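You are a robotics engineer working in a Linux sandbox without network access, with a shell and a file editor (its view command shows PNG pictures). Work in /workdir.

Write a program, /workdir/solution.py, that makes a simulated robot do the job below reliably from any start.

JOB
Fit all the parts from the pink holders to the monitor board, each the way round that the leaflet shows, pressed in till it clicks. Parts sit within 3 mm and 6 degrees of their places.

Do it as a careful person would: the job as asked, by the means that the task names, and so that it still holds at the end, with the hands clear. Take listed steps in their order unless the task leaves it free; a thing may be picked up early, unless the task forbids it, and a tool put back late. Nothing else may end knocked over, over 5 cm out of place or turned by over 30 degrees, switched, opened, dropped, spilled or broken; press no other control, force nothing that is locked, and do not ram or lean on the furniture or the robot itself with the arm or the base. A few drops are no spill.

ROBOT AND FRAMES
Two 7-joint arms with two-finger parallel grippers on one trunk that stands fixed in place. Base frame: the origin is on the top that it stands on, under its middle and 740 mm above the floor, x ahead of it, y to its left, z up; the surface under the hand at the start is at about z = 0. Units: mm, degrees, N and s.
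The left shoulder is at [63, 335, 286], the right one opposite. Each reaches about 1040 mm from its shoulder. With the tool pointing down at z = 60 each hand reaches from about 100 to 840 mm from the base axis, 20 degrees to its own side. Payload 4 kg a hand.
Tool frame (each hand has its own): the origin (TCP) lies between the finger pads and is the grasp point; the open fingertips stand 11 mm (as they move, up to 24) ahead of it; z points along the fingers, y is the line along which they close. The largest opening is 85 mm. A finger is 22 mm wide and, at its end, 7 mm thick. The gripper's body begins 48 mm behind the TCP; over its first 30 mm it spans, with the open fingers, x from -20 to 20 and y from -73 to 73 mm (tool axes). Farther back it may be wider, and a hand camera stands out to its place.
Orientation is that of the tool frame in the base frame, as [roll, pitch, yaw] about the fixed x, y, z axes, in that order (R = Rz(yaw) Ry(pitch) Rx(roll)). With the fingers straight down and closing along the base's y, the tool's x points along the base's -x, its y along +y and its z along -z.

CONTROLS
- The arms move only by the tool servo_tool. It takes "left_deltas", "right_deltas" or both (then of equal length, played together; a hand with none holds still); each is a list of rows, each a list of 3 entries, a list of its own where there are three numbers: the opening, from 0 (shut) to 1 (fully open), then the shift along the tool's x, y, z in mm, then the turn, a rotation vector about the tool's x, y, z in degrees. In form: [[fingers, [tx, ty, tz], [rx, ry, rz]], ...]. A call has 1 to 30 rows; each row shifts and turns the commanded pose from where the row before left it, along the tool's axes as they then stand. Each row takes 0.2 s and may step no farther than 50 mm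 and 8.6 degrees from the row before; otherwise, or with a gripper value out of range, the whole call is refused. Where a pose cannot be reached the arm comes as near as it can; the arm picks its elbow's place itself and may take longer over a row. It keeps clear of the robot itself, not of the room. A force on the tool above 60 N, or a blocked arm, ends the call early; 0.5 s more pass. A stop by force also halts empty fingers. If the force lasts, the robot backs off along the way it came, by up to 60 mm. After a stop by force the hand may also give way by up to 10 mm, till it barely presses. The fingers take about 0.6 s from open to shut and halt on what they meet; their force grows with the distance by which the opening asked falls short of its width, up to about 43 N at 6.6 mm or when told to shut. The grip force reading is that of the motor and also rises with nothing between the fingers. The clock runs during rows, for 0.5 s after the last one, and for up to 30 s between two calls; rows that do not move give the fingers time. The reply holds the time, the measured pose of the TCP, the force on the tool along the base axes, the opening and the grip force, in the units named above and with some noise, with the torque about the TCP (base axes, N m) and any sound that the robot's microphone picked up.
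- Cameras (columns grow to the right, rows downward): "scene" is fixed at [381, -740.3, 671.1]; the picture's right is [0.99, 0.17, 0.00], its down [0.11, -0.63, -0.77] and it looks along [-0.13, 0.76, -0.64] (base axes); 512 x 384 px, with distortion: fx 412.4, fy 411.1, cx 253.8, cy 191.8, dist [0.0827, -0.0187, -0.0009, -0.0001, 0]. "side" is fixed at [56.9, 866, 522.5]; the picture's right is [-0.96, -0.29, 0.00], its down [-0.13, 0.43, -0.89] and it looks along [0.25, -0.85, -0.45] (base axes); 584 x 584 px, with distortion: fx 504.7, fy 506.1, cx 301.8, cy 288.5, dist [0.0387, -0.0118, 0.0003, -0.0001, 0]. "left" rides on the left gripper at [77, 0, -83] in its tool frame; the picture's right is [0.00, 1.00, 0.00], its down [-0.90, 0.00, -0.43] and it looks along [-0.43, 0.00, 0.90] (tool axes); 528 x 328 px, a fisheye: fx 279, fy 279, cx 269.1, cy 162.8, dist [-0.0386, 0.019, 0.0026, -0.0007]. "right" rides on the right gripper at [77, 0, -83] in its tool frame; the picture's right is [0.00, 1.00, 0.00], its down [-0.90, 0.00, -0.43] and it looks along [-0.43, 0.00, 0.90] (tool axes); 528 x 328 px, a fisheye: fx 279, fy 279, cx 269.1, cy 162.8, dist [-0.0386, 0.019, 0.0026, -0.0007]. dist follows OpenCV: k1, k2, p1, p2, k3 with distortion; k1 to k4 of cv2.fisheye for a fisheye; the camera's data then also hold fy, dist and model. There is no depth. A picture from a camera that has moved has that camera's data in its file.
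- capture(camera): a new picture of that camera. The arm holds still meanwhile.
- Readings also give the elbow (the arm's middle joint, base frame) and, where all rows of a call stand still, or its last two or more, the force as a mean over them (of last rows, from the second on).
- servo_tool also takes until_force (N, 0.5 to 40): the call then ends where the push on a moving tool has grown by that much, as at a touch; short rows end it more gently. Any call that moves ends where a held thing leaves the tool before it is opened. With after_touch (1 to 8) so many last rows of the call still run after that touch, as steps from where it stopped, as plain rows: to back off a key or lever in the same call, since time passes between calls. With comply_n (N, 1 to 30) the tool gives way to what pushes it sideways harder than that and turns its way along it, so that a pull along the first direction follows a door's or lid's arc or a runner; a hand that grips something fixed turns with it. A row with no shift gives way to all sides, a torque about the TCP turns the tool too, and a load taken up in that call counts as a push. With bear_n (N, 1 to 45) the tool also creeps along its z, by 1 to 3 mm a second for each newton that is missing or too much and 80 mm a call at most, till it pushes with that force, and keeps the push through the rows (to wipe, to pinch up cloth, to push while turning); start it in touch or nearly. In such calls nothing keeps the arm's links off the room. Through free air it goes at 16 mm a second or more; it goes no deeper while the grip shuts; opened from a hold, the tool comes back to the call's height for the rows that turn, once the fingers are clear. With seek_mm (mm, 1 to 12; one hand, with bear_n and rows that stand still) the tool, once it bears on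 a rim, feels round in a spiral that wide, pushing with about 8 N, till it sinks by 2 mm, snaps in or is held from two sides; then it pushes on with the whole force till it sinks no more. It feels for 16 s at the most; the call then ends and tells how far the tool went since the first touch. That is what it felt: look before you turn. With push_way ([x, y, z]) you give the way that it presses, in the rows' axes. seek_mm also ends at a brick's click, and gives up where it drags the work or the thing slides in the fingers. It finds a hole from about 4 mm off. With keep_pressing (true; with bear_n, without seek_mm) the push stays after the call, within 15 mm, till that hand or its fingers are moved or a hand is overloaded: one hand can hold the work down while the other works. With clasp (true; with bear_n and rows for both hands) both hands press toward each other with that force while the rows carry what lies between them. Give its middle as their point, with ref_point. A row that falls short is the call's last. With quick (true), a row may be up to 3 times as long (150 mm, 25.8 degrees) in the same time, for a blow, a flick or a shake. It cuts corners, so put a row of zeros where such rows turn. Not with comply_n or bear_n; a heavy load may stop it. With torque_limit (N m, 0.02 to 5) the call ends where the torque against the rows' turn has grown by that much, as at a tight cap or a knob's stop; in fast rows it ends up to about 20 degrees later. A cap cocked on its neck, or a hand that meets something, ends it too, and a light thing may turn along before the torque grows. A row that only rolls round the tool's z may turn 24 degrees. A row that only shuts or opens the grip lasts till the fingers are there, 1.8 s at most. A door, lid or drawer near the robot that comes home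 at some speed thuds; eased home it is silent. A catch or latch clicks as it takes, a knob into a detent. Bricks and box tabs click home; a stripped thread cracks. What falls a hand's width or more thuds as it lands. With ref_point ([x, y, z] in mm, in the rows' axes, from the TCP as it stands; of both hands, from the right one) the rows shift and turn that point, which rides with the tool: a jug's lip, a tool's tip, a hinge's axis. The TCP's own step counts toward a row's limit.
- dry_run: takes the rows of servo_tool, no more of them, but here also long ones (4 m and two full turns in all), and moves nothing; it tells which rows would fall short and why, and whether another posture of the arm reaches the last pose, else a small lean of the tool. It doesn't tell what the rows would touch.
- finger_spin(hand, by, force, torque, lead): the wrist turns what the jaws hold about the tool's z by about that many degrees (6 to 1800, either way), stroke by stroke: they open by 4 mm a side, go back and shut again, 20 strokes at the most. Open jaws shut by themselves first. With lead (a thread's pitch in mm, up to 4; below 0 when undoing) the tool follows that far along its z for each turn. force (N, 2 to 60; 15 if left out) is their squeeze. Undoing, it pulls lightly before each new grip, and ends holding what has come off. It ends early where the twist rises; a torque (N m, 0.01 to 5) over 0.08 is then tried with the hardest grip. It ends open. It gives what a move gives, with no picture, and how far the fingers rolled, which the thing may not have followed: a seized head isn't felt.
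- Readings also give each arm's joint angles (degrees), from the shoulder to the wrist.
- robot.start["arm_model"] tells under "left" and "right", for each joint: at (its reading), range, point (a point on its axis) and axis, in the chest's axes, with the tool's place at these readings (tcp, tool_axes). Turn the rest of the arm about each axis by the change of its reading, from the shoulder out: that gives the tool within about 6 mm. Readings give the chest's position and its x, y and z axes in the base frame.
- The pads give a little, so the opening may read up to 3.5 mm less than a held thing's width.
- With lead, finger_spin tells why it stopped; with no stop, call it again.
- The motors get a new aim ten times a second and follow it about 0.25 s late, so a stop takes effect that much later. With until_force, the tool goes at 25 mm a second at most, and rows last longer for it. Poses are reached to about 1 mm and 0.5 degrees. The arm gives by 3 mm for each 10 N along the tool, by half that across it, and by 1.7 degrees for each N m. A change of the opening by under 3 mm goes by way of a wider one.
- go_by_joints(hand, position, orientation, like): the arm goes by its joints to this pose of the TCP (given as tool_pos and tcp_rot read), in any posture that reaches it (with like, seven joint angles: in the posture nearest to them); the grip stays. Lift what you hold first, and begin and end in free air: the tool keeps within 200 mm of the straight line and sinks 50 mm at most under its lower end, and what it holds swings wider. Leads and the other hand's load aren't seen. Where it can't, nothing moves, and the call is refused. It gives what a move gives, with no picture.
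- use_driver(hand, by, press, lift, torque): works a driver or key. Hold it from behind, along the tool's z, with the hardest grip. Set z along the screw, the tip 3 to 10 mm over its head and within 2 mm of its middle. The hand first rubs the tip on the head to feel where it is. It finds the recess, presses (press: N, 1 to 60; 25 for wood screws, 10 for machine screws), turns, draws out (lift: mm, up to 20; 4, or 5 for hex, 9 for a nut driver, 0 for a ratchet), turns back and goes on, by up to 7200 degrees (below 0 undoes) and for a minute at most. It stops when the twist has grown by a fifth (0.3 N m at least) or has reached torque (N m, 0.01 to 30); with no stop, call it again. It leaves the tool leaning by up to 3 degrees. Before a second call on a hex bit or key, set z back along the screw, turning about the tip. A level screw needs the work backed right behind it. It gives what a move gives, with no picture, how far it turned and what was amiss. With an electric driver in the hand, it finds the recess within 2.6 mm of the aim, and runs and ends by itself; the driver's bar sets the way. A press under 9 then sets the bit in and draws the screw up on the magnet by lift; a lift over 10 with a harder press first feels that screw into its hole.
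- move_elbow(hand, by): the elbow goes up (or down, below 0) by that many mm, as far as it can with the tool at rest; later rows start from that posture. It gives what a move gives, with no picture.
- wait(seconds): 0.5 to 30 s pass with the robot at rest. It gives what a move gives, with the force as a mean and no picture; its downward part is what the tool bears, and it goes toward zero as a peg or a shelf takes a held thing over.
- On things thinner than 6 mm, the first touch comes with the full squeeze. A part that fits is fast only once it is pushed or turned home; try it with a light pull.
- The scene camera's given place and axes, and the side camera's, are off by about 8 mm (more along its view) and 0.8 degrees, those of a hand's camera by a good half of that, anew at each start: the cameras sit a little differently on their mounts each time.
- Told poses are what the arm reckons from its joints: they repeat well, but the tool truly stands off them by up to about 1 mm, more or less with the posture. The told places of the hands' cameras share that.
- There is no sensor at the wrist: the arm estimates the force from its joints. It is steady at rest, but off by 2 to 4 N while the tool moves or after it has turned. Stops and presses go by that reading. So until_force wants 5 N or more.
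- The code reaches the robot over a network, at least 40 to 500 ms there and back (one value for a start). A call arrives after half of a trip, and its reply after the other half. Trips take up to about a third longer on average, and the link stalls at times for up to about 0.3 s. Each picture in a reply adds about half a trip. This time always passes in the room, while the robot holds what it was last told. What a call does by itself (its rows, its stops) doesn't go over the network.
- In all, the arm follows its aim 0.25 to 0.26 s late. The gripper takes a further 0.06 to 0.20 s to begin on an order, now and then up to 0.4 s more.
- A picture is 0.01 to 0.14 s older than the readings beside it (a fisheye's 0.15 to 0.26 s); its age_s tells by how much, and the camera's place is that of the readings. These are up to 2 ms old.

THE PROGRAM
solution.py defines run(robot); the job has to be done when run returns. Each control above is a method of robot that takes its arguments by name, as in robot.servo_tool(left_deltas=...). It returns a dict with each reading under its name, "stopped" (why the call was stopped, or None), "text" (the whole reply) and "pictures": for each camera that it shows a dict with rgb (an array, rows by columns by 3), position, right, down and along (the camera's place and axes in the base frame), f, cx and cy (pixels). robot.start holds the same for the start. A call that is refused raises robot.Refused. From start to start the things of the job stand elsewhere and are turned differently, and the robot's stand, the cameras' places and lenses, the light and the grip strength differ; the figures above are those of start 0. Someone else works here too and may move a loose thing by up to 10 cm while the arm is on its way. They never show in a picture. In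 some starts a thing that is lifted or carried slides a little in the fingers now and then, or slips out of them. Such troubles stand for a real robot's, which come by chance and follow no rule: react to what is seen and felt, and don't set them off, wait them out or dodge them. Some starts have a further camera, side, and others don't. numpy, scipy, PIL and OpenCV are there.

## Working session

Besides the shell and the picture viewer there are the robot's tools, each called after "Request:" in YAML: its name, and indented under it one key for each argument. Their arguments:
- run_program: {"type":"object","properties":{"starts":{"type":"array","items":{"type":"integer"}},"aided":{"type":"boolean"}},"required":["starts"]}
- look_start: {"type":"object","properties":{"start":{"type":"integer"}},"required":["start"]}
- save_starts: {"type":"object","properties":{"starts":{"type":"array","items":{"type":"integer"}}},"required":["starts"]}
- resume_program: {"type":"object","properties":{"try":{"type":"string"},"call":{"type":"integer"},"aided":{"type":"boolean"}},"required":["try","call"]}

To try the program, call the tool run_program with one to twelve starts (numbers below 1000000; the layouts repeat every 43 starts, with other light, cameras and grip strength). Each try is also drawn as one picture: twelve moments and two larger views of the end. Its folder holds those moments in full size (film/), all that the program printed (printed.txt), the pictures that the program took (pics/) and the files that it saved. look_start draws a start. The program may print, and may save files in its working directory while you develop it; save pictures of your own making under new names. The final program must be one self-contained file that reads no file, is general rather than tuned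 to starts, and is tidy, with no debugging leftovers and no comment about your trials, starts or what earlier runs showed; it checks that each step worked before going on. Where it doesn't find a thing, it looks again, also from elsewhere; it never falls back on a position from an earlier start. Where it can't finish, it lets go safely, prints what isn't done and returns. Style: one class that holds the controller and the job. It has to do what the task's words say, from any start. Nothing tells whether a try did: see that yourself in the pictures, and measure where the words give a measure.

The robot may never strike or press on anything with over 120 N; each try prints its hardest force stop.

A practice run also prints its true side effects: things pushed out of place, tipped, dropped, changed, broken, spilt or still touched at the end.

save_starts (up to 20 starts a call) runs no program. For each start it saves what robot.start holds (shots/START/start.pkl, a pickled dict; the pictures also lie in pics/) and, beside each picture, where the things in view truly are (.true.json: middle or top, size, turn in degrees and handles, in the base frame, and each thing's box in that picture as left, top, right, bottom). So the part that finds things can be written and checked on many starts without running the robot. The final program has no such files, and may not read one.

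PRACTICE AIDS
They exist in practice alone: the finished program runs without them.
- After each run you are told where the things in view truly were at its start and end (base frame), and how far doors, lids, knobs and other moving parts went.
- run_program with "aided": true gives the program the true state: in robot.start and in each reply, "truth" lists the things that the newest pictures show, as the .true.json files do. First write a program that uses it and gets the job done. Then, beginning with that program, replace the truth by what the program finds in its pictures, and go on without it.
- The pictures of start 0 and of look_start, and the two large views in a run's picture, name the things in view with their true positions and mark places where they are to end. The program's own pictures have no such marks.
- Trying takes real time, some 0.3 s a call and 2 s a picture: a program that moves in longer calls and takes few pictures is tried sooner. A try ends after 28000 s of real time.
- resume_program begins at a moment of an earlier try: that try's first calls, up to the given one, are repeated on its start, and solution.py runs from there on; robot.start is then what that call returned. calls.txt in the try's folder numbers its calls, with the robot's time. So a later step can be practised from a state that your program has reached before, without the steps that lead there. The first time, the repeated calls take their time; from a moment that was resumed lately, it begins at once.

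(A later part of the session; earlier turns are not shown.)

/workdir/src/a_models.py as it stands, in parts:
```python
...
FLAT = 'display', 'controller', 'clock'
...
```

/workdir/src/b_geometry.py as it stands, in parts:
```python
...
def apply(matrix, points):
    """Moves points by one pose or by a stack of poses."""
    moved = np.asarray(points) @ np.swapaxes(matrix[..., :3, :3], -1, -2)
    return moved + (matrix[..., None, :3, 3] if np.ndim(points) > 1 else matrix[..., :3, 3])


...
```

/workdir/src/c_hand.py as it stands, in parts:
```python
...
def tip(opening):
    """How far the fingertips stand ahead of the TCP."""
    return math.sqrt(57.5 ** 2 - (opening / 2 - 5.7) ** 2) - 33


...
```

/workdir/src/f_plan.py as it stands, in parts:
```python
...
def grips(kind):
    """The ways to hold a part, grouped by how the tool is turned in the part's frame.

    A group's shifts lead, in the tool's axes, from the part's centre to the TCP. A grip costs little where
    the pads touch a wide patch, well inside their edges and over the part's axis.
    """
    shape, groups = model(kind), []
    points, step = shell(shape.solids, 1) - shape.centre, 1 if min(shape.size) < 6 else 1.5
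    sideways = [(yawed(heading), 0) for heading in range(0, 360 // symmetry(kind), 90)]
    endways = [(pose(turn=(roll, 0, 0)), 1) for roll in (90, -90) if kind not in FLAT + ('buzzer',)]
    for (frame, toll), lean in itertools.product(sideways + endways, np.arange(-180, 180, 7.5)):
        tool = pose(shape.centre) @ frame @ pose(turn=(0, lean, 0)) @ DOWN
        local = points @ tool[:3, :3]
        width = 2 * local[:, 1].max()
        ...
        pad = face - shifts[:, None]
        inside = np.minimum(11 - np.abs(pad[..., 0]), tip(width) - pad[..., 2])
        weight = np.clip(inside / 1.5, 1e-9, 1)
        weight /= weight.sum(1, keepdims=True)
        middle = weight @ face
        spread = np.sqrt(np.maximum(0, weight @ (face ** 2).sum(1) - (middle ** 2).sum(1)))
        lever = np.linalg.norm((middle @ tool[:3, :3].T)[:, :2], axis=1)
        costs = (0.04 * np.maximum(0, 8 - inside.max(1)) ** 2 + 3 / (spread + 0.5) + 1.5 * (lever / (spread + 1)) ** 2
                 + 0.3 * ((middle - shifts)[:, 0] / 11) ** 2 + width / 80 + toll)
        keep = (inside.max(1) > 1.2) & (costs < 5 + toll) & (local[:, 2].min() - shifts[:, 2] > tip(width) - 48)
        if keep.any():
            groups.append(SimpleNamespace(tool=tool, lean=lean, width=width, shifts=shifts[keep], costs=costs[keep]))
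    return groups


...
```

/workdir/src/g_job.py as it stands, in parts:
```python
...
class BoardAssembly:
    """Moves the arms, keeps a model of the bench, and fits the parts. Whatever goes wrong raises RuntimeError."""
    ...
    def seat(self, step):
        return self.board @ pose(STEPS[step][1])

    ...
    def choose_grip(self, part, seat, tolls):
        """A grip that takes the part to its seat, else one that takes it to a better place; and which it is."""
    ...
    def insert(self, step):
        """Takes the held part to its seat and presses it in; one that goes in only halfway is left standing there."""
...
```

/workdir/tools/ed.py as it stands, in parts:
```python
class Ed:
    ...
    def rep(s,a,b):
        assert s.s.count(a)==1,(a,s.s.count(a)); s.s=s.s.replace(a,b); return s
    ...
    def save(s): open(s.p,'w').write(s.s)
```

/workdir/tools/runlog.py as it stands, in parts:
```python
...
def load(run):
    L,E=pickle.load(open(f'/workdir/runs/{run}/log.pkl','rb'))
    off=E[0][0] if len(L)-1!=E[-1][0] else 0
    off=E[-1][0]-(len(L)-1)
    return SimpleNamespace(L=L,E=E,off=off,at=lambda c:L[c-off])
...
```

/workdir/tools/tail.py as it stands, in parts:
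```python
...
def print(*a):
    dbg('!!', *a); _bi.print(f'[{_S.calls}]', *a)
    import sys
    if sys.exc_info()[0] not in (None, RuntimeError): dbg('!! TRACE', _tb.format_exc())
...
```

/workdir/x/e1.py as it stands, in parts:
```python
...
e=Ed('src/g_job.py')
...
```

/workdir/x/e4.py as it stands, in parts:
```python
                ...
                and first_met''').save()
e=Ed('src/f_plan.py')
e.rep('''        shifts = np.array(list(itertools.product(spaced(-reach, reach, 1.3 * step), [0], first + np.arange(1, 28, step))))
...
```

```bash
cd /workdir && cat tools/tail.py && cat tools/runlog.py && grep -n "clock" runs/028_start39/out.txt | head -30
```

```text
# ======== development harness
import pickle as _pk, time as _tm, builtins as _bi, os as _os, traceback as _tb, copy as _cp
np.set_printoptions(precision=1, suppress=True, linewidth=200)
_out = open('out.txt', 'w')
_S = SimpleNamespace(calls=0, log=[], events=[], job=None, truth={}, spent={}, t0=_tm.time())
def dbg(*a):
    _bi.print(f'[{_S.calls}]', *a, file=_out, flush=True)
def print(*a):
    dbg('!!', *a); _bi.print(f'[{_S.calls}]', *a)
    import sys
    if sys.exc_info()[0] not in (None, RuntimeError): dbg('!! TRACE', _tb.format_exc())
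class _Stop(BaseException): pass
_KIND={'cell sensing card':'card','display module':'display','purple controller module':'controller','silver knob':'knob','round black buzzer':'buzzer','red clock module':'clock','blue relay':'relay','red blade fuse':'red fuse','yellow blade fuse':'yellow fuse','orange terminal plug':'orange plug','green terminal plug':'green plug'}
class _Proxy:
    def __init__(s, r):
        s.r, s.start, s.Refused = r, r.start, r.Refused
    def __getattr__(s, name):
        def f(**k):
            _S.calls += 1
            t0 = _tm.time()
            try: rep = getattr(s.r, name)(**k)
            except s.r.Refused as e:
                _S.log.append((name, k, str(e))); dbg('REFUSED', name, str(e)[:200], k.get('position'), k.get('like')); raise
            _S.log.append((name, k, {a: b for a, b in rep.items() if a != 'text'}))
            e = _S.spent.setdefault(name, [0, 0]); e[0] += 1; e[1] = round(e[1] + _tm.time() - t0, 1)
            if name == 'capture': _S.truth = rep.get('truth') or []
            h = k.get('hand') or next((h for h in SIDES if h + '_deltas' in k), None)
            if h:
                o = {a: (np.round(b, 2).tolist() if a == 'push_way' else b) for a, b in k.items() if a not in ('hand', 'position', 'orientation', 'like', h + '_deltas')}
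                extra = [str(b) for a, b in rep.items() if 'went since' in a or a == h + '_mean force']
                dbg('   ', name[:5], h[0], o or '', 't', rep['t'], rep[h + '_tool_pos'], 'F', rep[h + '_ft_force'], 'op', rep[h + '_opening'], rep[h + '_grasp_force'],
                    *extra, 'HEARD ' + rep['heard'] if 'heard' in rep else '', (rep['stopped'] or '')[11:90],
                    np.array(rep[h + '_joint angles']).round().astype(int) if name[0] == 'g' else '')
            elif 'heard' in rep: dbg('    HEARD', name, rep['heard'])
            return rep
        return f
def _desc(kind, T):
    c = apply(T, model(kind).centre); s = f"{c} yaw {math.degrees(math.atan2(T[1,0],T[0,0])):.1f} tilt {math.degrees(math.acos(np.clip(T[2,2],-1,1))):.0f}"
    ts = [t for t in _S.truth if _KIND.get(t['name']) == kind]
    if ts:
        t = min(ts, key=lambda t: math.dist(t['centre'], c)); s += f" | err {c - t['centre']} yaw {t['yaw']} tilt {t['tilt']}"
    return s
def _wrap(name, show):
    g = globals(); f = g[name]
    def w(*a, **k):
        t = _tm.time(); r = f(*a, **k); txt = show(r, *a)
        if txt: dbg('  ', name, txt, '%.1fs' % (_tm.time() - t))
        return r
    g[name] = w
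def _part(r, views, kind, *a):
    return f'{kind} none' if r is None else f'{kind} q {r.quality:.2f} e {r.edges:.2f} {_desc(kind, r.place)}'
_wrap('spot_part', _part); _wrap('fit_part', _part)
_wrap('track', lambda r, views, kind, place, *a: _part(r, views, kind) + f' moved {apply(inverse(place) @ r.place, model(kind).centre) - model(kind).centre} {rotation_of(inverse(place) @ r.place)}')
_wrap('calibrate', lambda r, *a: f'{r[0][:3,3]} {rotation_of(r[0])} board {r[1][:2,3]} n {r[2]}')
_wrap('pin_spin', lambda r, *a: f'{r}')
def _wrapm(name, show, before=None):
    f = getattr(BoardAssembly, name)
    def w(self, *a, **k):
        if before: before(self, *a)
        t = _tm.time(); r = f(self, *a, **k); txt = show and show(self, r, *a)
        if txt: dbg('  ', name, txt, '%.1fs' % (_tm.time() - t))
        return r
    setattr(BoardAssembly, name, w)
def _tilt(T): return round(math.degrees(math.acos(np.clip(-T[2, 2], -1, 1))))
_wrapm('choose_grip', lambda s, r, *a: 'NONE' if r[0] is None else f"direct {r[1]} {r[0].hand} cost {r[0].cost:.1f} w {r[0].width:.0f} lean {grips(r[0].kind)[r[0].key[1]].lean} tilts {_tilt(r[0].source @ r[0].tool)} {_tilt(r[0].target @ r[0].tool)} open {r[0].opening} tip {apply(r[0].tool, [0, 0, tip(r[0].width)])} to {r[0].target[:3,3]}")
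_wrapm('refit_board', lambda s, r, *a: 'NONE' if r is None else f'{r[:3,3]} {rotation_of(yawed(90) @ r).round(2).tolist()}')
_wrapm('press', lambda s, r, T, *a: f'{s.clicked} off {s.tool(s.held.hand)[:3,3] - T[:3,3]}', lambda s, T, *a: dbg('   seated', T[:3, 3], 'off', s.tool(s.held.hand)[:3,3] - T[:3,3], rotation_of(s.tool(s.held.hand) @ inverse(T))))
_KEEP = 'pressed openings parked mounts table_colours board bench leaflet held holders loose fitted surveys doubtful'.split()
def _state(s, *a):
    _S.events.append((_S.calls, _cp.deepcopy({k: getattr(s, k) for k in _KEEP})))
def _attempt(s, step, *a):
    if STOP and len(s.fitted) >= STOP: raise _Stop
    _state(s); dbg('=====', step, STEPS[step][0], 'real %.0f s' % (_tm.time() - _S.t0))
_wrapm('attempt', None, _attempt); _wrapm('insert', None, _state); _wrapm('pick_up', None, _state); _wrapm('aim', None, _state)
_wrapm('drag', lambda s, r, *a: f'DRAG {r}'); _wrapm('settle', lambda s, r, *a: f'SETTLE {r}')
_wrapm('review', None, lambda s, *a: (_state(s), dbg('===== review')))
_wrapm('survey', lambda s, r: f'leaflet {s.leaflet[:2,3]} holders {[p[:2,3] for _, p in s.holders]} parts {len(s.loose)}')
def run(robot):
    proxy = _Proxy(robot)
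    if RESUME and robot.start['t'] > 1:
        proxy.start = dict(robot.start, pictures=_pk.load(open(f'/workdir/shots/{int(RESUME[0].split("start")[1])}/start.pkl', 'rb'))['pictures'])
    job = _S.job = BoardAssembly(proxy)
    _S.log.append(('start', {}, {a: b for a, b in robot.start.items() if a != 'pictures'}))
    if RESUME and robot.start['t'] > 1:
        events = _pk.load(open(f'/workdir/runs/{RESUME[0]}/log.pkl', 'rb'))[1]
        _S.calls, state = [e for e in events if e[0] == RESUME[1]][0]
        job.__dict__.update(state); job.fitted = set(job.fitted); job.pressed |= job.fitted; job.room = room_among(job.things())
    if FIRST: STEPS[:] = [STEPS[i] for i in FIRST] + [s for i, s in enumerate(STEPS) if i not in FIRST]; KINDS[:] = [k for k, _ in STEPS]
    try: job.run()
    except _Stop: pass
    except Exception:
        dbg(_tb.format_exc()); raise
    finally:
        _state(job); dbg('real %.0f s' % (_tm.time() - _S.t0), _S.spent); _pk.dump((_S.log, _S.events), open('log.pkl', 'wb'))
import sys; sys.path.insert(0,'/workdir/tools')
from dev import *
def load(run):
    L,E=pickle.load(open(f'/workdir/runs/{run}/log.pkl','rb'))
    off=E[0][0] if len(L)-1!=E[-1][0] else 0
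    off=E[-1][0]-(len(L)-1)
    return SimpleNamespace(L=L,E=E,off=off,at=lambda c:L[c-off])
def state(R,c):
    return SimpleNamespace(**[e for e in R.E if e[0]<=c][-1][1])
def view_at(R,c):
    n,k,r=R.at(c); assert n=='capture',n
    h=k['camera']; l=R.at(c-1)[2]; S=SimpleNamespace(**R.E[-1][1])
    m=S.mounts[h]; v=mkview(r['pictures'][h],l,np.r_[m[:3,3],np.radians(rotation_of(m))],h,S.table_colours[h]); v.tool=toolpose(l,h); v.truth=r.get('truth') or []
    return v
def things(S):
    return [(model('stand'), np.eye(4)), (model('bench'), S.board), (model('leaflet'), S.leaflet),(model('board'), S.board), *S.holders]
def crop(view,X,half,size=300,text='',gain=1.):
    eye=view.pose[:3,3]; z=unit(X-eye); x=unit(np.cross(view.pose[:3,1],z)); y=np.cross(z,x); g=(np.arange(size)+.5)/size*2*half-half
    im=np.clip(sample(view.rgb,project(view,X+g[None,:,None]*x+g[:,None,None]*y),cv2.INTER_CUBIC)*gain,0,255).astype(np.uint8)
    cv2.putText(im,text,(3,13),0,.42,(255,255,0),1); return im
def allthings(S,without=None):
    f={i:pose(STEPS[i][1]) for i in S.fitted}
    return things(S)+[(model(STEPS[i][0]),S.board@s) for i,s in f.items()]+[(model(p.kind),p.place) for p in S.loose if p is not without]
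def readings(R,c):
    while not isinstance(R.at(c)[2],dict) or 'left_tool_pos' not in R.at(c)[2]: c-=1
    return R.at(c)[2]
37:[64]    fit_part clock q 0.89 e 0.76 [ 313.6 -145.5   12.1] yaw -16.4 tilt 46 | err [-0.4  0.5  0.1] yaw -17.0 tilt 44 8.5s
38:[64]    spot_part clock q 0.89 e 0.76 [ 313.6 -145.5   12.1] yaw -16.4 tilt 46 | err [-0.4  0.5  0.1] yaw -17.0 tilt 44 16.8s
259:[277]    fit_part clock q 0.98 e 0.80 [ 313.6 -145.2   12.1] yaw -16.4 tilt 46 | err [-0.4  0.8  0.1] yaw -17.0 tilt 44 1.5s
260:[277]    spot_part clock q 0.98 e 0.80 [ 313.6 -145.2   12.1] yaw -16.4 tilt 46 | err [-0.4  0.8  0.1] yaw -17.0 tilt 44 2.9s
311:[328]    fit_part clock q 0.90 e 0.76 [ 313.3 -145.7   12. ] yaw -16.6 tilt 45 | err [-0.7  0.3 -0. ] yaw -17.0 tilt 44 1.4s
312:[328]    spot_part clock q 0.90 e 0.76 [ 313.3 -145.7   12. ] yaw -16.6 tilt 45 | err [-0.7  0.3 -0. ] yaw -17.0 tilt 44 3.2s
393:[394] ===== 5 clock real 900 s
399:[405]    fit_part clock q 0.85 e 0.64 [ 313.  -145.1   11.9] yaw -17.1 tilt 44 | err [-1.   0.9 -0.1] yaw -17.0 tilt 44 1.1s
405:[411]    track clock q 1.12 e 0.67 [ 312.5 -145.3   11.9] yaw -16.6 tilt 44 | err [-1.5  0.7 -0.1] yaw -17.0 tilt 44 moved [-0.4 -0.2 -0.2] [-0.  -0.4  0.4] 0.1s
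410:[415] !! clock: the fingers missed it
411:[415] ===== 5 clock real 922 s
418:[427]    fit_part clock q 0.73 e 0.61 [ 312.1 -147.3   12. ] yaw -16.9 tilt 44 | err [0.1 0.7 0. ] yaw -17.0 tilt 44 1.8s
424:[433]    track clock q 1.15 e 0.65 [ 312.1 -146.8   12. ] yaw -17.1 tilt 44 | err [0.1 1.2 0. ] yaw -17.0 tilt 44 moved [-0.1  0.3  0.3] [-0.   0.1 -0.1] 0.2s
429:[437] !! clock: the fingers missed it
430:[437] ===== 5 clock real 949 s
437:[449]    fit_part clock q 0.84 e 0.63 [ 311.3 -148.6   11.8] yaw -17.0 tilt 44 | err [-0.7  0.4 -0.2] yaw -17.0 tilt 44 1.1s
443:[455]    track clock q 1.27 e 0.62 [ 311.1 -149.5   11.8] yaw -16.2 tilt 44 | err [-0.9 -0.5 -0.2] yaw -17.0 tilt 44 moved [ 0.1 -0.7 -0.7] [ 0.  -0.5  0.6] 0.1s
450:[463]    track clock q 0.88 e 0.68 [395.1 -35.1  76. ] yaw -89.9 tilt 3 | err [-0.9 -0.1 -1. ] yaw -90.0 tilt 1 moved [ 1.2 -0.5  0.6] [-3.1  0.8 -0. ] 0.1s
454:[467]    track clock q 1.12 e 0.73 [396.7 -34.3  37.2] yaw -89.5 tilt 0 | err [-0.3 -0.3 -0.8] yaw -89.0 tilt 4 moved [-0.2 -0.1  0.4] [-0.2  0.2  0.1] 0.1s
465:[475]    track clock q 1.27 e 0.76 [397.1 -34.8  27.2] yaw -89.8 tilt 1 | err [0.1 0.2 0.2] yaw -90.0 tilt 3 moved [0.1 0.7 1.5] [ 0.5 -0.2 -0.8] 0.1s
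854:[892]    track clock q 1.10 e 0.70 [395.  -34.3  26.7] yaw -90.2 tilt 2 | err [-1.   0.7 -0.3] yaw -90.0 tilt 1 moved [-0.   0.1  1. ] [-0.2  2.2 -0.3] 0.2s
```

```bash
cd /workdir && cat > x/gripstat.py <<'E'
import re,sys,glob,math
rows=[]
for f in sorted(glob.glob('runs/02[4-9]_start*/out.txt')+glob.glob('runs/03*_start*/out.txt')):
    L=open(f).read().split('\n'); kind=None; cur=None
    for l in L:
        m=re.search(r'===== (\d+) (.*) real',l)
        if m or '===== review' in l:
            if cur: rows.append(cur)
            cur=None; kind=m.group(2) if m else None
        m=re.search(r'choose_grip direct (\w+) (\w+) cost ([\d.]+) w (\d+) lean ([-\d.]+) tilts (\d+) (\d+) open ([\d.]+) tip \[(.*?)\]',l)
        if m: cur=dict(run=f.split('/')[1],kind=kind,direct=m.group(1),cost=float(m.group(3)),w=int(m.group(4)),lean=float(m.group(5)),t=(int(m.group(6)),int(m.group(7))),tip=[float(x) for x in m.group(9).split()],out='ok')
        if '!!' in l and cur: cur['out']=l.split('!!')[1].split(':')[-1].strip()[:30]
    if cur: rows.append(cur)
for k in sys.argv[1:]:
    R=[r for r in rows if r['kind']==k]
    print(k,len(R))
    for r in sorted(R,key=lambda r:(r['out']=='ok',-r['tip'][2])):
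        print('  ',r['run'],r['direct'],'cost',r['cost'],'w',r['w'],'lean',r['lean'],r['t'],r['tip'],r['out'])
import collections
print(collections.Counter((r['kind'],r['out']) for r in rows if r['run']>='026').most_common())
E
python3 x/gripstat.py clock
```

```text
clock 60
   028_start65 True cost 2.7 w 34 lean 7.5 (5, 8) [0.0, 3.7, 9.6] the fingers missed it
   024_start20 True cost 2.5 w 34 lean 0.0 (29, 0) [-0.0, -0.0, 8.2] it slipped out of the fingers
   027_start13 True cost 2.9 w 34 lean 0.0 (29, 0) [-0.0, -0.0, 8.2] the arm finds no way
   027_start32 True cost 2.6 w 34 lean 0.0 (29, 0) [-0.0, -0.0, 8.2] the fingers missed it
   028_start39 True cost 3.0 w 34 lean 0.0 (44, 0) [-0.0, -0.0, 8.2] the fingers missed it
   028_start39 True cost 3.1 w 34 lean 0.0 (44, 0) [-0.0, -0.0, 8.2] the fingers missed it
   028_start62 True cost 2.7 w 34 lean 0.0 (29, 0) [0.0, 0.0, 8.2] the fingers missed it
   028_start62 True cost 4.7 w 34 lean 0.0 (29, 0) [-0.0, -0.0, 8.2] the fingers missed it
   028_start63 True cost 2.5 w 34 lean 0.0 (29, 0) [-0.0, -0.0, 8.2] it slipped out of the fingers
   028_start65 True cost 2.6 w 34 lean 0.0 (29, 0) [0.0, 0.0, 8.2] the fingers missed it
   028_start65 True cost 4.7 w 34 lean 0.0 (29, 0) [-0.0, -0.0, 8.2] it slipped out of the fingers
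   028_start69 True cost 2.7 w 34 lean 0.0 (29, 0) [0.0, 0.0, 8.2] it is in its socket but has no
   027_start21 True cost 3.7 w 34 lean 37.5 (9, 37) [0.0, 5.5, 7.2] it has slid too far between th
   025_start25 True cost 2.0 w 34 lean 7.5 (21, 8) [0.0, 0.3, 6.1] the arm finds no way
   028_start62 True cost 6.3 w 34 lean -30.0 (1, 30) [0.0, 9.9, 13.9] ok
   028_start73 True cost 6.5 w 34 lean 30.0 (1, 30) [0.0, 9.9, 13.9] ok
   028_start51 True cost 3.4 w 34 lean 15.0 (24, 15) [0.0, 5.4, 9.9] ok
   028_start65 True cost 5.0 w 37 lean 7.5 (7, 8) [-5.6, 0.0, 9.6] ok
   027_start13 True cost 5.1 w 34 lean 7.5 (21, 8) [0.0, 1.8, 9.4] ok
   028_start39 True cost 5.1 w 34 lean 7.5 (37, 8) [0.0, 1.8, 9.4] ok
   028_start63 True cost 3.9 w 34 lean 7.5 (21, 8) [0.0, 1.8, 9.4] ok
   027_start32 True cost 4.6 w 34 lean 0.0 (29, 0) [0.0, 0.0, 8.2] ok
   027_start33 True cost 2.9 w 34 lean 0.0 (44, 0) [-0.0, -0.0, 8.2] ok
   024_start27 True cost 3.7 w 34 lean 15.0 (21, 15) [0.0, 0.3, 7.0] ok
   028_start37 True cost 5.7 w 34 lean 45.0 (16, 45) [0.0, 4.1, 6.7] ok
   027_start15 True cost 3.9 w 34 lean 30.0 (16, 30) [0.0, 3.1, 6.6] ok
   026_start18 True cost 3.0 w 34 lean -30.0 (1, 30) [0.0, 5.5, 6.2] ok
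   024_start16 True cost 2.7 w 34 lean 15.0 (14, 15) [0.0, 0.7, 5.6] ok
   026_start8 True cost 2.0 w 34 lean -15.0 (24, 15) [0.0, 0.7, 5.6] ok
   027_start21 False cost 4.6 w 34 lean -120.0 (60, 45) [-0.0, -7.0, 5.4] ok
   027_start24 True cost 2.5 w 34 lean -30.0 (1, 30) [0.0, 3.8, 5.3] ok
   025_start25 True cost 2.5 w 34 lean 0.0 (29, 0) [-0.0, -1.9, 5.2] ok
   025_start34 True cost 2.0 w 34 lean -22.5 (6, 23) [0.0, 1.3, 4.9] ok
   027_start17 True cost 2.0 w 34 lean -22.5 (6, 23) [0.0, 1.3, 4.9] ok
   028_start41 True cost 1.9 w 34 lean -22.5 (6, 23) [0.0, 1.3, 4.9] ok
   025_start38 True cost 1.7 w 34 lean -7.5 (21, 8) [-0.0, -1.4, 4.4] ok
   026_start20 True cost 1.6 w 34 lean 7.5 (21, 8) [-0.0, -1.4, 4.4] ok
   026_start31 True cost 2.1 w 34 lean 7.5 (21, 8) [-0.0, -1.4, 4.4] ok
   026_start40 True cost 1.7 w 38 lean -7.5 (13, 8) [-0.5, 0.0, 4.4] ok
   026_start6 True cost 1.7 w 34 lean -7.5 (21, 8) [-0.0, -1.4, 4.4] ok
   027_start28 True cost 1.7 w 34 lean -7.5 (21, 8) [-0.0, -1.4, 4.4] ok
   028_start83 True cost 1.7 w 38 lean -7.5 (12, 8) [-0.5, 0.0, 4.4] ok
   024_start42 True cost 2.5 w 34 lean 15.0 (14, 15) [0.0, 1.1, 4.1] ok
   025_start12 True cost 2.1 w 34 lean -15.0 (14, 15) [0.0, 1.1, 4.1] ok
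   025_start35 True cost 1.7 w 34 lean 15.0 (14, 15) [0.0, 1.1, 4.1] ok
   026_start1 True cost 1.6 w 34 lean 15.0 (14, 15) [0.0, 1.1, 4.1] ok
   026_start2 True cost 1.9 w 34 lean 15.0 (14, 15) [0.0, 1.1, 4.1] ok
   026_start3 True cost 1.7 w 34 lean -15.0 (14, 15) [0.0, 1.1, 4.1] ok
   026_start4 True cost 1.7 w 34 lean -15.0 (14, 15) [0.0, 1.1, 4.1] ok
   026_start7 True cost 1.8 w 34 lean 15.0 (14, 15) [0.0, 1.1, 4.1] ok
   027_start10 True cost 1.7 w 34 lean -15.0 (14, 15) [0.0, 1.1, 4.1] ok
   027_start19 True cost 1.7 w 34 lean -15.0 (14, 15) [0.0, 1.1, 4.1] ok
   027_start21 True cost 1.7 w 34 lean -15.0 (14, 15) [0.0, 1.1, 4.1] ok
   027_start36 True cost 1.6 w 34 lean -15.0 (14, 15) [0.0, 1.1, 4.1] ok
   027_start9 True cost 1.7 w 34 lean -15.0 (14, 15) [0.0, 1.1, 4.1] ok
   028_start43 True cost 1.6 w 34 lean -15.0 (14, 15) [0.0, 1.1, 4.1] ok
   028_start55 True cost 2.1 w 34 lean -15.0 (14, 15) [0.0, 1.1, 4.1] ok
   028_start63 False cost 7.7 w 38 lean -120.0 (60, 45) [-5.1, 0.0, 3.1] ok
   025_start14 True cost 1.3 w 34 lean 0.0 (0, 0) [-0.0, -1.9, 2.2] ok
   026_start23 True cost 1.3 w 34 lean 0.0 (0, 0) [0.0, 0.0, 2.2] ok
[(('card', 'ok'), 111), (('relay', 'ok'), 75), (('yellow fuse', 'ok'), 62), (('red fuse', 'ok'), 56), (('buzzer', 'ok'), 39), (('controller', 'ok'), 37), (('clock', 'ok'), 37), (('orange plug', 'ok'), 37), (('green plug', 'ok'), 37), (('display', 'ok'), 36), (('knob', 'ok'), 36), (('clock', 'the fingers missed it'), 7), (('card', 'it slipped out of the fingers'), 5), (('orange plug', 'it slipped out of the fingers'), 4), (('controller', 'it slipped out of the fingers'), 3), (('knob', 'it slipped out of the fingers'), 3), (('buzzer', 'it slipped out of the fingers'), 2), (('yellow fuse', 'it is in its socket but has no'), 2), (('yellow fuse',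 'the fingers missed it'), 2), (('yellow fuse', 'it slipped out of the fingers'), 2), (('red fuse', 'something is in the way'), 2), (('display', 'it is in its socket but has no'), 2), (('display', 'it slipped out of the fingers'), 2), (('yellow fuse', 'the arm finds no way'), 2), (('green plug', 'it slipped out of the fingers'), 2), (('relay', 'it slipped out of the fingers'), 2), (('controller', 'something is in the way'), 2), (('red fuse', 'it slipped out of the fingers'), 2), (('clock', 'it slipped out of the fingers'), 2), (('orange plug', 'it is in its socket but has no'), 1), (('controller', 'it has moved'), 1), (('relay', 'the hand has no room to put it'), 1), (('red fuse', 'it is in its socket but has no'), 1), (('red fuse', 'the fingers missed it'), 1), (('card', 'the hand has no room to put it'), 1), (('card', 'it does not show clearly betwe'), 1), (('card', 'it is in its socket but has no'), 1), (('clock', 'the arm finds no way'), 1), (('display', 'it does not go in'), 1), (('clock', 'it has slid too far between th'), 1), (('knob', 'the fingers missed it'), 1), (('buzzer', 'the arm finds no way'), 1), (('orange plug', 'it does not show clearly betwe'), 1), (('clock', 'it is in its socket but has no'), 1)]
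```

```bash
cd /workdir && cat x/onboard2.py; cat tools/dev.py; cat tools/ed.py
```

```text
from runlog import *
import sys,time
exec(open('src/g_job.py').read())
R=load('026_start40'); S=state(R,600)
job=BoardAssembly.__new__(BoardAssembly); job.__dict__.update(S.__dict__); job.random=np.random.default_rng(0)
def dragplan(part):
    room, points = room_among(job.things(part)), apply(part.place, shell(SHAPES[part.kind], 2))
    tops = [points[points[:, 2] > points[:, 2].max() - 1].mean(0), *job.random.choice(points[points[:, 2] > points[:, 2].max() - 2.5], 4)]
    ways=ways_to_drag(part, job.bench, room, job.random)
    for top, way in itertools.product(tops, ways[:6]):
        plan = plan_touch(top, way, (0, 20, -20, 40, -40), room)
        if plan: return way
    return len(ways)
part=[p for p in job.loose if p.kind=='red fuse'][0]
if len(sys.argv)<2:
    for _ in range(4):
        t=time.time(); w=dragplan(part); print(w if np.isscalar(w) else (w@job.board[:3,:3]).round(), '%.0fs'%(time.time()-t))
    sys.exit()
rng=np.random.default_rng(int(sys.argv[1])); job.loose=[]
for n in range(int(sys.argv[2])):
    step=rng.integers(0,14); kind=KINDS[step]; job.fitted=set(range(step)); job.loose=[]
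    H=room_among(job.things()).heights
    for _ in range(2000):
        T=resting_turns(kind); T=T[T[:,2,2]<0.99] if kind in TOP_HEAVY else T
        T=T[rng.integers(len(T))].copy(); c=apply(job.seat(step),(*rng.normal(0,25,2),0)); T[:3,3]=c-T[:3,:3]@model(kind).centre
        T[2,3]+=15.6-lowest(kind,T); pts=apply(T,shell(SHAPES[kind],2))
        if clearance(H,pts)>-0.1 and height_at(H,c)>15: break
    else: print(kind,'no place'); continue
    part=SimpleNamespace(kind=kind,place=T,quality=1); job.loose=[part]; t=time.time()
    g,d=job.choose_grip(part,job.seat(step),np.zeros((2,len(grips(kind)))))
    print(kind,describe(kind,inverse(job.board)@T)[0].round(),round(describe(kind,T)[2]),'direct' if d else 'detour' if g else ('DRAG',dragplan(part)),'%.0fs'%(time.time()-t),flush=True)
import sys,glob,pickle,time; sys.path.insert(0,'/workdir/tools')
exec(''.join(open(f).read() for f in sorted(glob.glob('/workdir/src/[a-f]_*.py'))))
np.set_printoptions(precision=2,suppress=True,linewidth=170)
CALS=pickle.load(open('/workdir/tools/cals.pkl','rb'))
KIND={'cell sensing card':'card','display module':'display','purple controller module':'controller','silver knob':'knob','round black buzzer':'buzzer','red clock module':'clock','blue relay':'relay','red blade fuse':'red fuse','yellow blade fuse':'yellow fuse','orange terminal plug':'orange plug','green terminal plug':'green plug'}
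def toolpose(l,h):
    T=np.eye(4); T[:3,:3]=Rotation.from_euler('xyz',l[h+'_tcp_rot'],degrees=True).as_matrix(); T[:3,3]=l[h+'_tool_pos']; return T
def mkview(pic,l,cal,h=None,tc=None):
    T=np.eye(4); u,_,vt=np.linalg.svd(np.array([pic['right'],pic['down'],pic['along']]).T); T[:3,:3]=u@vt; T[:3,3]=pic['position']
    if h is None: h=min(SIDES,key=lambda h:np.linalg.norm(apply(toolpose(l,h),CAMERA)-T[:3,3]))
    t=table_colour(pic['rgb'],table_tint(pic['rgb']) if tc is None else np.log(np.array(tc)[::2]/tc[1]))
    if t is None: t=tc
    gain=np.float32(np.array(MATERIALS['table'][0])/t); rgb=np.minimum(pic['rgb']*gain,255*gain.min())
    return SimpleNamespace(pose=T@pose(cal[:3],np.degrees(cal[3:])),rgb=rgb,smooth=np.sqrt(cv2.GaussianBlur(rgb,(0,0),0.5)+8),focal=np.array([pic['f'],pic['fy']]),centre=np.array([pic['cx'],pic['cy']]),dist=pic['dist'],fingers=(body(finger_solids(l[h+'_opening'])),toolpose(l,h)),table=t,hand=h)
def overlay(view,shape,place,size=320,half=None,text='',things=(),gain=1.0):
    eye=view.pose[:3,3]; X=apply(place,shape.centre); half=half or np.linalg.norm(shape.size)/2+4
    z=unit(X-eye); x=unit(np.cross(view.pose[:3,1],z)); y=np.cross(z,x); g=(np.arange(size)+.5)/size*2*half-half
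    P=X+g[None,:,None]*x+g[:,None,None]*y
    im=np.clip(sample(view.rgb,project(view,P),cv2.INTER_CUBIC)*gain,0,255).astype(np.uint8)
    le=apply(inverse(place),eye); pts,_=outline(shape,le,half/22); W=apply(place,pts); d=np.linalg.norm(W-eye,axis=1); r=unit(W-eye)
    ok=(cast(shape,le,r@place[:3,:3])[0]>d-.08)&(first_met(view,r,things)[0]>d-2)
    Q=eye+r*(np.linalg.norm(X-eye)/(r@z))[:,None]-X
    for q in Q[ok]:
        u,v=int((q@x+half)/2/half*size),int((q@y+half)/2/half*size)
        if 0<=u<size-1 and 0<=v<size-1: im[v:v+2,u:u+2]=(255,0,255)
    cv2.putText(im,text,(3,13),0,.42,(255,255,0),1)
    return im
def sheet(ims,cols,f='/workdir/view/m.png'):
    ims=list(ims)
    while len(ims)%cols: ims.append(ims[0]*0)
    cv2.imwrite(f,np.vstack([np.hstack(ims[i:i+cols]) for i in range(0,len(ims),cols)])[:,:,::-1])
def cases(runs):
    for r in runs:
        s=int(r.split('start')[1]); L=pickle.load(open(f'/workdir/runs/{r}/log.pkl','rb'))
        E=[e for e in L if e[0].startswith('close')]
        for i in range(0,len(E),3):
            t=E[i][2]['target']
            if t['name'] not in KIND: continue
            h='left' if t['centre'][1]>30 else 'right'
            now=[u for e in E[i:i+3] for u in e[2]['truth'] if u['name']==t['name'] and np.linalg.norm(np.array(u['centre'])-t['centre'])<20]
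            if not now: continue
            yield s,KIND[t['name']],now[0],[mkview(e[1],e[2],CALS[s,h],h) for e in E[i:i+3]],fixtures(L[-1][2])
def describe(kind,T):
    return apply(T,model(kind).centre),math.degrees(math.atan2(T[1,0],T[0,0])),math.degrees(math.acos(np.clip(T[2,2],-1,1)))

def fixtures(T):
    out={}
    B=[t for t in T if t['name']=='monitor main board'][0]
    for t in T:
        k={'monitor main board':'board','pink parts holder':'wide holder' if t['centre'][1]>B['centre'][1] else 'short holder'}.get(t['name'])
        if k and k not in out: out[k]=yawed(t['yaw'],np.array(t['centre'])*[1,1,0])
    return [(model(k),p) for k,p in out.items()]
def floors_at(things,c,r):
    g=np.dstack(np.meshgrid(*[np.arange(-r,r+1,2.)]*2)).reshape(-1,2); g=g[np.hypot(*g.T)<=r]+c[:2]
    H=np.zeros(len(g))
    for sh,p in things:
        H=np.maximum(H,100-cast(sh,apply(inverse(p),np.c_[g,np.full(len(g),100)]),np.tile(-p[2,:3],(len(g),1)))[0])
    return sorted(set(H.round(1)))
class Ed:
    def __init__(s,name): s.p='/workdir/'+name; s.s=open(s.p).read()
    def rep(s,a,b):
        assert s.s.count(a)==1,(a,s.s.count(a)); s.s=s.s.replace(a,b); return s
    def func(s,name,text):
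        import re
        m=re.search(r'^( *)def '+name+r'\(.*?(?=^\1(?:def |# -----|@)|^(?:def |class |# -----|@|[A-Z_]+ = )|\Z)',s.s,re.S|re.M); assert m,name
        old=m.group(0); tail=old[len(old.rstrip('\n')):]
        s.s=s.s[:m.start()]+text.strip('\n')+tail+s.s[m.end():]; return s
    def save(s): open(s.p,'w').write(s.s)
```

```bash
cd /workdir && python3 - <<'E'
import sys; sys.path.insert(0,'tools')
from ed import Ed
Ed('src/f_plan.py').rep('''                 + 0.3 * ((middle - shifts)[:, 0] / 11) ** 2 + width / 80 + toll)
''','''                 + 0.3 * ((middle - shifts)[:, 0] / 11) ** 2 + width / 80 + toll
                 + (kind in FLAT) * 0.8 * np.maximum(0, 4.2 - inside.max(1)) ** 2)
''').rep('''the pads touch a wide patch, well inside their edges and over the part's axis.
''','''the pads touch a wide patch, well inside their edges and over the part's axis. The rim of a flat part slips
    off the very fingertips.
''').save()
E
cat > x/regrip.py <<'E'
from runlog import *
import sys,time,re
exec(open('src/g_job.py').read())
def tl(T): return round(math.degrees(math.acos(np.clip(-T[2, 2], -1, 1))))
for run in sys.argv[2:]:
    R=load(run); txt=open(f'runs/{run}/out.txt').read()
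    m=re.search(r'===== (\d+) '+sys.argv[1]+r' real.*?\[(\d+)\]    choose_grip ([^\n]*)',txt,re.S); step,c=int(m.group(1)),int(m.group(2))
    S=[SimpleNamespace(**e[1]) for e in R.E if e[0]==c][0]
    job=BoardAssembly.__new__(BoardAssembly); job.__dict__.update(S.__dict__); job.random=np.random.default_rng(0)
    part=[p for p in job.loose if p.kind==sys.argv[1]][0]
    g,d=job.choose_grip(part,job.seat(step),np.zeros((2,len(grips(part.kind)))))
    print(run,'was',m.group(3)[:95]); print('      now',d,g.hand,'cost %.1f'%g.cost,'w %.0f'%g.width,'lean',grips(g.kind)[g.key[1]].lean,tl(g.source@g.tool),tl(g.target@g.tool),g.opening,apply(g.tool,[0,0,tip(g.width)]).round(1),'part up',part.place[2,:3].round(2),flush=True)
E
tools/py x/regrip.py clock 027_start13 027_start32 027_start33 028_start39 028_start62 028_start63 028_start65 028_start69 028_start51 028_start73; python3 x/gripstat.py controller display | head -120
```

```text
027_start13 was direct True left cost 2.9 w 34 lean 0.0 tilts 29 0 open 48.0 tip [-0.  -0.   8.2] to [398.9 -35
      now True left cost 3.3 w 34 lean 15.0 14 15 48.0 [-0.  -1.9  8. ] part up [ 0.   -0.48  0.87]
027_start32 was direct True left cost 2.6 w 34 lean 0.0 tilts 29 0 open 48.0 tip [-0.  -0.   8.2] to [397.4 -34
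      now True left cost 3.3 w 34 lean 15.0 14 15 48.0 [-0.  -1.9  8. ] part up [ 0.   -0.48  0.87]
027_start33 was direct True right cost 2.9 w 34 lean 0.0 tilts 44 0 open 48.0 tip [-0.  -0.   8.2] to [396.8 -8
      now True right cost 3.4 w 34 lean -15.0 29 15 48.0 [-0.  -1.9  8. ] part up [-0.01 -0.69  0.72]
028_start39 was direct True right cost 3.0 w 34 lean 0.0 tilts 44 0 open 48.0 tip [-0.  -0.   8.2] to [395.9 -3
      now True right cost 3.4 w 34 lean 15.0 29 15 48.0 [-0.  -1.9  8. ] part up [-0.   -0.7   0.72]
028_start62 was direct True right cost 2.7 w 34 lean 0.0 tilts 29 0 open 48.0 tip [0.  0.  8.2] to [396.7 -84.9
      now True right cost 3.3 w 34 lean 15.0 14 15 48.0 [-0.  -1.9  8. ] part up [ 0.   -0.48  0.87]
028_start63 was direct True right cost 2.5 w 34 lean 0.0 tilts 29 0 open 48.0 tip [-0.  -0.   8.2] to [346.9 -8
      now True right cost 3.3 w 34 lean 15.0 14 15 48.0 [-0.  -1.9  8. ] part up [-0.   -0.48  0.87]
028_start65 was direct True right cost 2.6 w 34 lean 0.0 tilts 29 0 open 48.0 tip [0.  0.  8.2] to [396.3 -36.1
      now True right cost 3.3 w 34 lean 15.0 14 15 48.0 [-0.  -1.9  8. ] part up [ 0.   -0.48  0.87]
028_start69 was direct True left cost 2.7 w 34 lean 0.0 tilts 29 0 open 48.0 tip [0.  0.  8.2] to [348.2 -84.9 
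      now True left cost 3.3 w 34 lean 15.0 14 15 48.0 [-0.  -1.9  8. ] part up [ 0.   -0.48  0.87]
028_start51 was direct True left cost 3.4 w 34 lean 15.0 tilts 24 15 open 48.0 tip [0.  5.4 9.9] to [396.6 -36.
      now True left cost 3.5 w 34 lean 15.0 24 15 48.0 [-0.  -1.9  8. ] part up [-0.1  -0.62  0.78]
028_start73 was direct True left cost 6.5 w 34 lean 30.0 tilts 1 30 open 48.0 tip [ 0.   9.9 13.9] to [397.7 -3
      now False left cost 2.1 w 34 lean 30.0 1 30 48.0 [0.  4.8 7.5] part up [ 0.   -0.48  0.87]
controller 67
   024_start20 True cost 3.7 w 52 lean 7.5 (26, 8) [-0.0, -1.8, 8.1] it slipped out of the fingers
   025_start40 True cost 6.5 w 52 lean -45.0 (6, 45) [0.0, 1.4, 7.4] the arm finds no way
   025_start40 True cost 7.2 w 52 lean -45.0 (6, 45) [0.0, 1.4, 7.4] the arm finds no way
   025_start40 True cost 7.9 w 52 lean -45.0 (6, 45) [0.0, 1.4, 7.4] the arm finds no way
   025_start40 True cost 8.6 w 52 lean -45.0 (6, 45) [0.0, 1.4, 7.4] the arm finds no way
   025_start40 True cost 9.3 w 52 lean -45.0 (6, 45) [0.0, 1.4, 7.4] the arm finds no way
   025_start40 True cost 10.0 w 52 lean -45.0 (6, 45) [0.0, 1.4, 7.4] the arm finds no way
   025_start40 True cost 10.7 w 52 lean -45.0 (6, 45) [0.0, 1.4, 7.4] the arm finds no way
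   025_start40 True cost 11.4 w 52 lean -45.0 (6, 45) [0.0, 1.4, 7.4] the arm finds no way
   025_start40 True cost 12.1 w 52 lean -45.0 (6, 45) [0.0, 1.4, 7.4] the arm finds no way
   025_start40 True cost 12.8 w 52 lean -45.0 (6, 45) [0.0, 1.4, 7.4] controller, clock, buzzer, kno
   026_start8 True cost 1.4 w 28 lean 0.0 (0, 0) [0.0, 0.0, 5.1] it slipped out of the fingers
   028_start51 True cost 1.4 w 28 lean 0.0 (0, 0) [0.0, 0.0, 5.1] it slipped out of the fingers
   024_start42 True cost 1.6 w 52 lean -7.5 (8, 8) [-0.0, -0.6, 3.9] the arm finds no way
   028_start39 True cost 1.3 w 52 lean -7.5 (7, 8) [-0.0, -0.6, 3.9] it slipped out of the fingers
   025_start25 True cost 1.4 w 52 lean 0.0 (0, 0) [0.0, 0.0, 2.1] the arm finds no way
   025_start40 True cost 1.3 w 52 lean 0.0 (0, 0) [0.0, 0.0, 2.1] the fingers missed it
   026_start3 True cost 1.3 w 52 lean 0.0 (0, 0) [0.0, 0.0, 2.1] it has moved
   028_start39 False cost 5.0 w 52 lean -97.5 (51, 23) [-0.0, -5.1, -0.3] something is in the way
   028_start39 False cost 5.6 w 52 lean -97.5 (51, 23) [-0.0, -3.6, -0.5] something is in the way
   025_start34 True cost 3.1 w 28 lean -15.0 (5, 15) [-2.3, 0.0, 7.8] ok
   025_start38 True cost 3.5 w 52 lean -15.0 (24, 15) [-0.0, -2.3, 7.7] ok
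   026_start20 True cost 3.4 w 52 lean 22.5 (14, 23) [0.0, 0.6, 7.3] ok
   028_start63 True cost 3.4 w 52 lean 22.5 (15, 23) [0.0, 0.6, 7.3] ok
   027_start10 True cost 2.5 w 52 lean -7.5 (14, 8) [-0.0, -2.1, 7.1] ok
   026_start1 True cost 4.5 w 52 lean -37.5 (1, 38) [0.0, 5.1, 6.8] ok
   028_start65 True cost 2.9 w 52 lean -22.5 (22, 23) [0.0, 2.9, 6.7] ok
   026_start3 True cost 2.6 w 52 lean 22.5 (16, 23) [0.0, 1.2, 6.0] ok
   028_start41 True cost 2.2 w 52 lean -15.0 (15, 15) [0.0, 0.8, 5.7] ok
   027_start19 True cost 2.5 w 52 lean 7.5 (11, 8) [-0.0, -0.4, 5.4] ok
   028_start62 True cost 2.5 w 52 lean 7.5 (12, 8) [-0.0, -0.4, 5.4] ok
   024_start20 True cost 2.7 w 52 lean -22.5 (26, 23) [-0.0, -0.6, 5.2] ok
   026_start18 True cost 2.1 w 52 lean -15.0 (24, 15) [-0.0, -1.0, 5.2] ok
   028_start37 True cost 1.9 w 52 lean -15.0 (21, 15) [-0.0, -1.0, 5.2] ok
   028_start39 True cost 3.9 w 52 lean 15.0 (24, 15) [0.0, 1.0, 5.2] ok
   026_start2 True cost 1.6 w 28 lean 0.0 (0, 0) [-0.0, 0.0, 5.1] ok
   026_start23 True cost 1.6 w 28 lean 0.0 (0, 0) [0.0, 0.0, 5.1] ok
   027_start17 True cost 1.4 w 28 lean 0.0 (0, 0) [0.0, 0.0, 5.1] ok
   027_start24 True cost 1.4 w 28 lean 0.0 (12, 0) [-0.0, 0.0, 5.1] ok
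   024_start42 True cost 1.9 w 52 lean -15.0 (15, 15) [-0.0, -1.2, 4.3] ok
   027_start33 True cost 1.7 w 52 lean -15.0 (15, 15) [0.0, 1.2, 4.3] ok
   025_start14 True cost 1.6 w 52 lean -7.5 (8, 8) [-0.0, -0.6, 3.9] ok
   025_start25 True cost 1.5 w 52 lean -7.5 (8, 8) [0.0, 0.6, 3.9] ok
   027_start28 True cost 1.5 w 52 lean 7.5 (7, 8) [0.0, 0.6, 3.9] ok
   027_start36 True cost 1.3 w 52 lean -7.5 (4, 8) [-0.0, -0.6, 3.9] ok
   028_start69 True cost 1.7 w 52 lean -7.5 (7, 8) [-0.0, -0.6, 3.9] ok
   025_start35 True cost 1.3 w 52 lean 0.0 (4, 0) [0.0, 0.0, 3.6] ok
   026_start6 True cost 1.2 w 52 lean 0.0 (0, 0) [0.0, 0.0, 3.6] ok
   028_start39 False cost 7.7 w 52 lean -112.5 (36, 38) [-0.0, -4.4, 3.1] ok
   024_start16 True cost 1.2 w 52 lean 0.0 (0, 0) [0.0, 0.0, 2.1] ok
   024_start27 True cost 1.3 w 52 lean 0.0 (0, 0) [0.0, 0.0, 2.1] ok
   025_start12 True cost 1.2 w 52 lean 0.0 (0, 0) [-0.0, -0.0, 2.1] ok
   026_start31 True cost 1.3 w 52 lean 0.0 (0, 0) [0.0, 0.0, 2.1] ok
   026_start4 True cost 1.5 w 52 lean 0.0 (0, 0) [0.0, 1.9, 2.1] ok
   026_start40 True cost 1.3 w 52 lean 0.0 (0, 0) [0.0, 0.0, 2.1] ok
   026_start7 True cost 1.2 w 52 lean 0.0 (0, 0) [0.0, 0.0, 2.1] ok
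   026_start8 True cost 1.2 w 52 lean 0.0 (1, 0) [0.0, 0.0, 2.1] ok
   027_start13 True cost 1.2 w 52 lean 0.0 (0, 0) [0.0, 0.0, 2.1] ok
   027_start15 True cost 1.3 w 52 lean 0.0 (0, 0) [0.0, 0.0, 2.1] ok
   027_start21 True cost 1.3 w 52 lean 0.0 (0, 0) [0.0, 0.0, 2.1] ok
   027_start32 True cost 1.3 w 52 lean 0.0 (0, 0) [0.0, 0.0, 2.1] ok
   027_start9 True cost 1.3 w 52 lean 0.0 (0, 0) [0.0, 0.0, 2.1] ok
   028_start43 True cost 1.2 w 52 lean 0.0 (0, 0) [0.0, 0.0, 2.1] ok
   028_start51 True cost 1.2 w 52 lean 0.0 (5, 0) [0.0, 0.0, 2.1] ok
   028_start55 True cost 1.2 w 52 lean 0.0 (0, 0) [-0.0, -0.0, 2.1] ok
   028_start73 True cost 1.2 w 52 lean 0.0 (0, 0) [0.0, 0.0, 2.1] ok
   028_start83 True cost 1.3 w 52 lean 0.0 (0, 0) [0.0, 0.0, 2.1] ok
display 52
   027_start32 True cost 2.6 w 80 lean 7.5 (21, 8) [0.0, 1.7, 7.3] it slipped out of the fingers
   028_start83 True cost 1.4 w 36 lean 7.5 (8, 8) [-0.6, 0.0, 4.4] it slipped out of the fingers
   027_start19 True cost 1.0 w 36 lean 0.0 (0, 0) [0.0, 0.0, 2.2] it is in its socket but has no
   027_start19 True cost 1.0 w 36 lean 0.0 (3, 0) [0.0, 0.0, 2.2] it is in its socket but has no
   027_start19 True cost 1.0 w 36 lean 0.0 (5, 0) [-0.0, 0.0, 2.2] it does not go in
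   028_start83 True cost 3.8 w 36 lean 7.5 (17, 8) [5.8, -0.0, 9.0] ok
   026_start6 True cost 3.4 w 80 lean -7.5 (36, 8) [0.0, 4.0, 8.0] ok
   027_start10 True cost 2.8 w 36 lean -30.0 (30, 30) [5.6, 0.0, 7.3] ok
   027_start32 True cost 2.5 w 80 lean 15.0 (14, 15) [-0.0, -0.7, 6.8] ok
   025_start14 True cost 2.0 w 80 lean -7.5 (15, 8) [-0.0, -0.4, 6.0] ok
   027_start36 True cost 2.3 w 80 lean 7.5 (13, 8) [-0.0, -0.4, 6.0] ok
   028_start37 True cost 1.8 w 36 lean 7.5 (3, 8) [-0.5, 0.0, 5.9] ok
   025_start25 True cost 2.1 w 80 lean 15.0 (14, 15) [-0.0, -1.1, 5.4] ok
   026_start20 True cost 2.0 w 80 lean -15.0 (15, 15) [-0.0, -1.1, 5.4] ok
   026_start8 True cost 2.2 w 80 lean 15.0 (15, 15) [-0.0, -1.1, 5.4] ok
   027_start24 True cost 2.1 w 80 lean 15.0 (15, 15) [-0.0, -1.1, 5.4] ok
   028_start51 True cost 2.2 w 80 lean 15.0 (15, 15) [-0.0, -1.1, 5.4] ok
   028_start63 True cost 2.1 w 80 lean -15.0 (15, 15) [-0.0, -1.1, 5.4] ok
   026_start2 True cost 1.7 w 36 lean -15.0 (15, 15) [-1.1, 0.0, 5.1] ok
   024_start20 True cost 2.0 w 80 lean -7.5 (7, 8) [-0.0, -0.6, 4.6] ok
   025_start12 True cost 1.2 w 36 lean 7.5 (3, 8) [-0.6, 0.0, 4.4] ok
   025_start38 True cost 1.2 w 36 lean -7.5 (8, 8) [-0.6, 0.0, 4.4] ok
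   025_start40 True cost 1.4 w 36 lean 7.5 (8, 8) [-0.6, 0.0, 4.4] ok
   026_start40 True cost 1.4 w 36 lean 7.5 (8, 8) [-0.6, 0.0, 4.4] ok
   028_start41 True cost 1.1 w 36 lean 7.5 (7, 8) [-0.6, 0.0, 4.4] ok
   028_start55 True cost 1.2 w 36 lean 7.5 (3, 8) [-0.6, 0.0, 4.4] ok
   026_start23 True cost 1.7 w 36 lean 7.5 (8, 8) [4.5, -0.0, 4.3] ok
   028_start73 True cost 1.3 w 36 lean -7.5 (7, 8) [0.7, 0.0, 3.8] ok
   024_start16 True cost 1.1 w 36 lean 0.0 (0, 0) [0.0, 0.0, 3.7] ok
   026_start18 True cost 1.7 w 80 lean 0.0 (0, 0) [-0.0, -0.0, 3.7] ok
   028_start39 True cost 1.0 w 36 lean 0.0 (6, 0) [0.0, 0.0, 3.7] ok
   024_start27 True cost 1.1 w 36 lean 0.0 (0, 0) [0.0, 0.0, 2.2] ok
   024_start42 True cost 1.3 w 36 lean 0.0 (0, 0) [-0.0, 0.0, 2.2] ok
   025_start34 True cost 1.0 w 36 lean 0.0 (0, 0) [0.0, 0.0, 2.2] ok
   025_start35 True cost 1.0 w 36 lean 0.0 (0, 0) [0.0, 0.0, 2.2] ok
   026_start1 True cost 0.9 w 36 lean 0.0 (1, 0) [0.0, 0.0, 2.2] ok
   026_start3 True cost 1.2 w 36 lean 0.0 (0, 0) [0.0, 0.0, 2.2] ok
   026_start31 True cost 1.1 w 36 lean 0.0 (0, 0) [0.0, 0.0, 2.2] ok
   026_start4 True cost 1.0 w 36 lean 0.0 (0, 0) [0.0, 0.0, 2.2] ok
   026_start7 True cost 1.1 w 36 lean 0.0 (0, 0) [-0.0, 0.0, 2.2] ok
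   027_start13 True cost 1.1 w 36 lean 0.0 (0, 0) [0.0, 0.0, 2.2] ok
   027_start15 True cost 1.5 w 80 lean 0.0 (0, 0) [-0.0, -0.0, 2.2] ok
   027_start17 True cost 0.9 w 36 lean 0.0 (0, 0) [0.0, 0.0, 2.2] ok
   027_start19 True cost 1.0 w 36 lean 0.0 (6, 0) [-0.0, 0.0, 2.2] ok
   027_start21 True cost 1.2 w 36 lean 0.0 (0, 0) [0.0, 0.0, 2.2] ok
   027_start28 True cost 1.1 w 36 lean 0.0 (0, 0) [0.0, 0.0, 2.2] ok
   027_start33 True cost 1.1 w 36 lean 0.0 (0, 0) [0.0, 0.0, 2.2] ok
   027_start9 True cost 0.9 w 36 lean 0.0 (0, 0) [0.0, 0.0, 2.2] ok
   028_start43 True cost 0.9 w 36 lean 0.0 (0, 0) [0.0, 0.0, 2.2] ok
   028_start62 True cost 1.0 w 36 lean 0.0 (0, 0) [0.0, 0.0, 2.2] ok
   028_start65 True cost 0.9 w 36 lean 0.0 (0, 0) [0.0, 0.0, 2.2] ok
```

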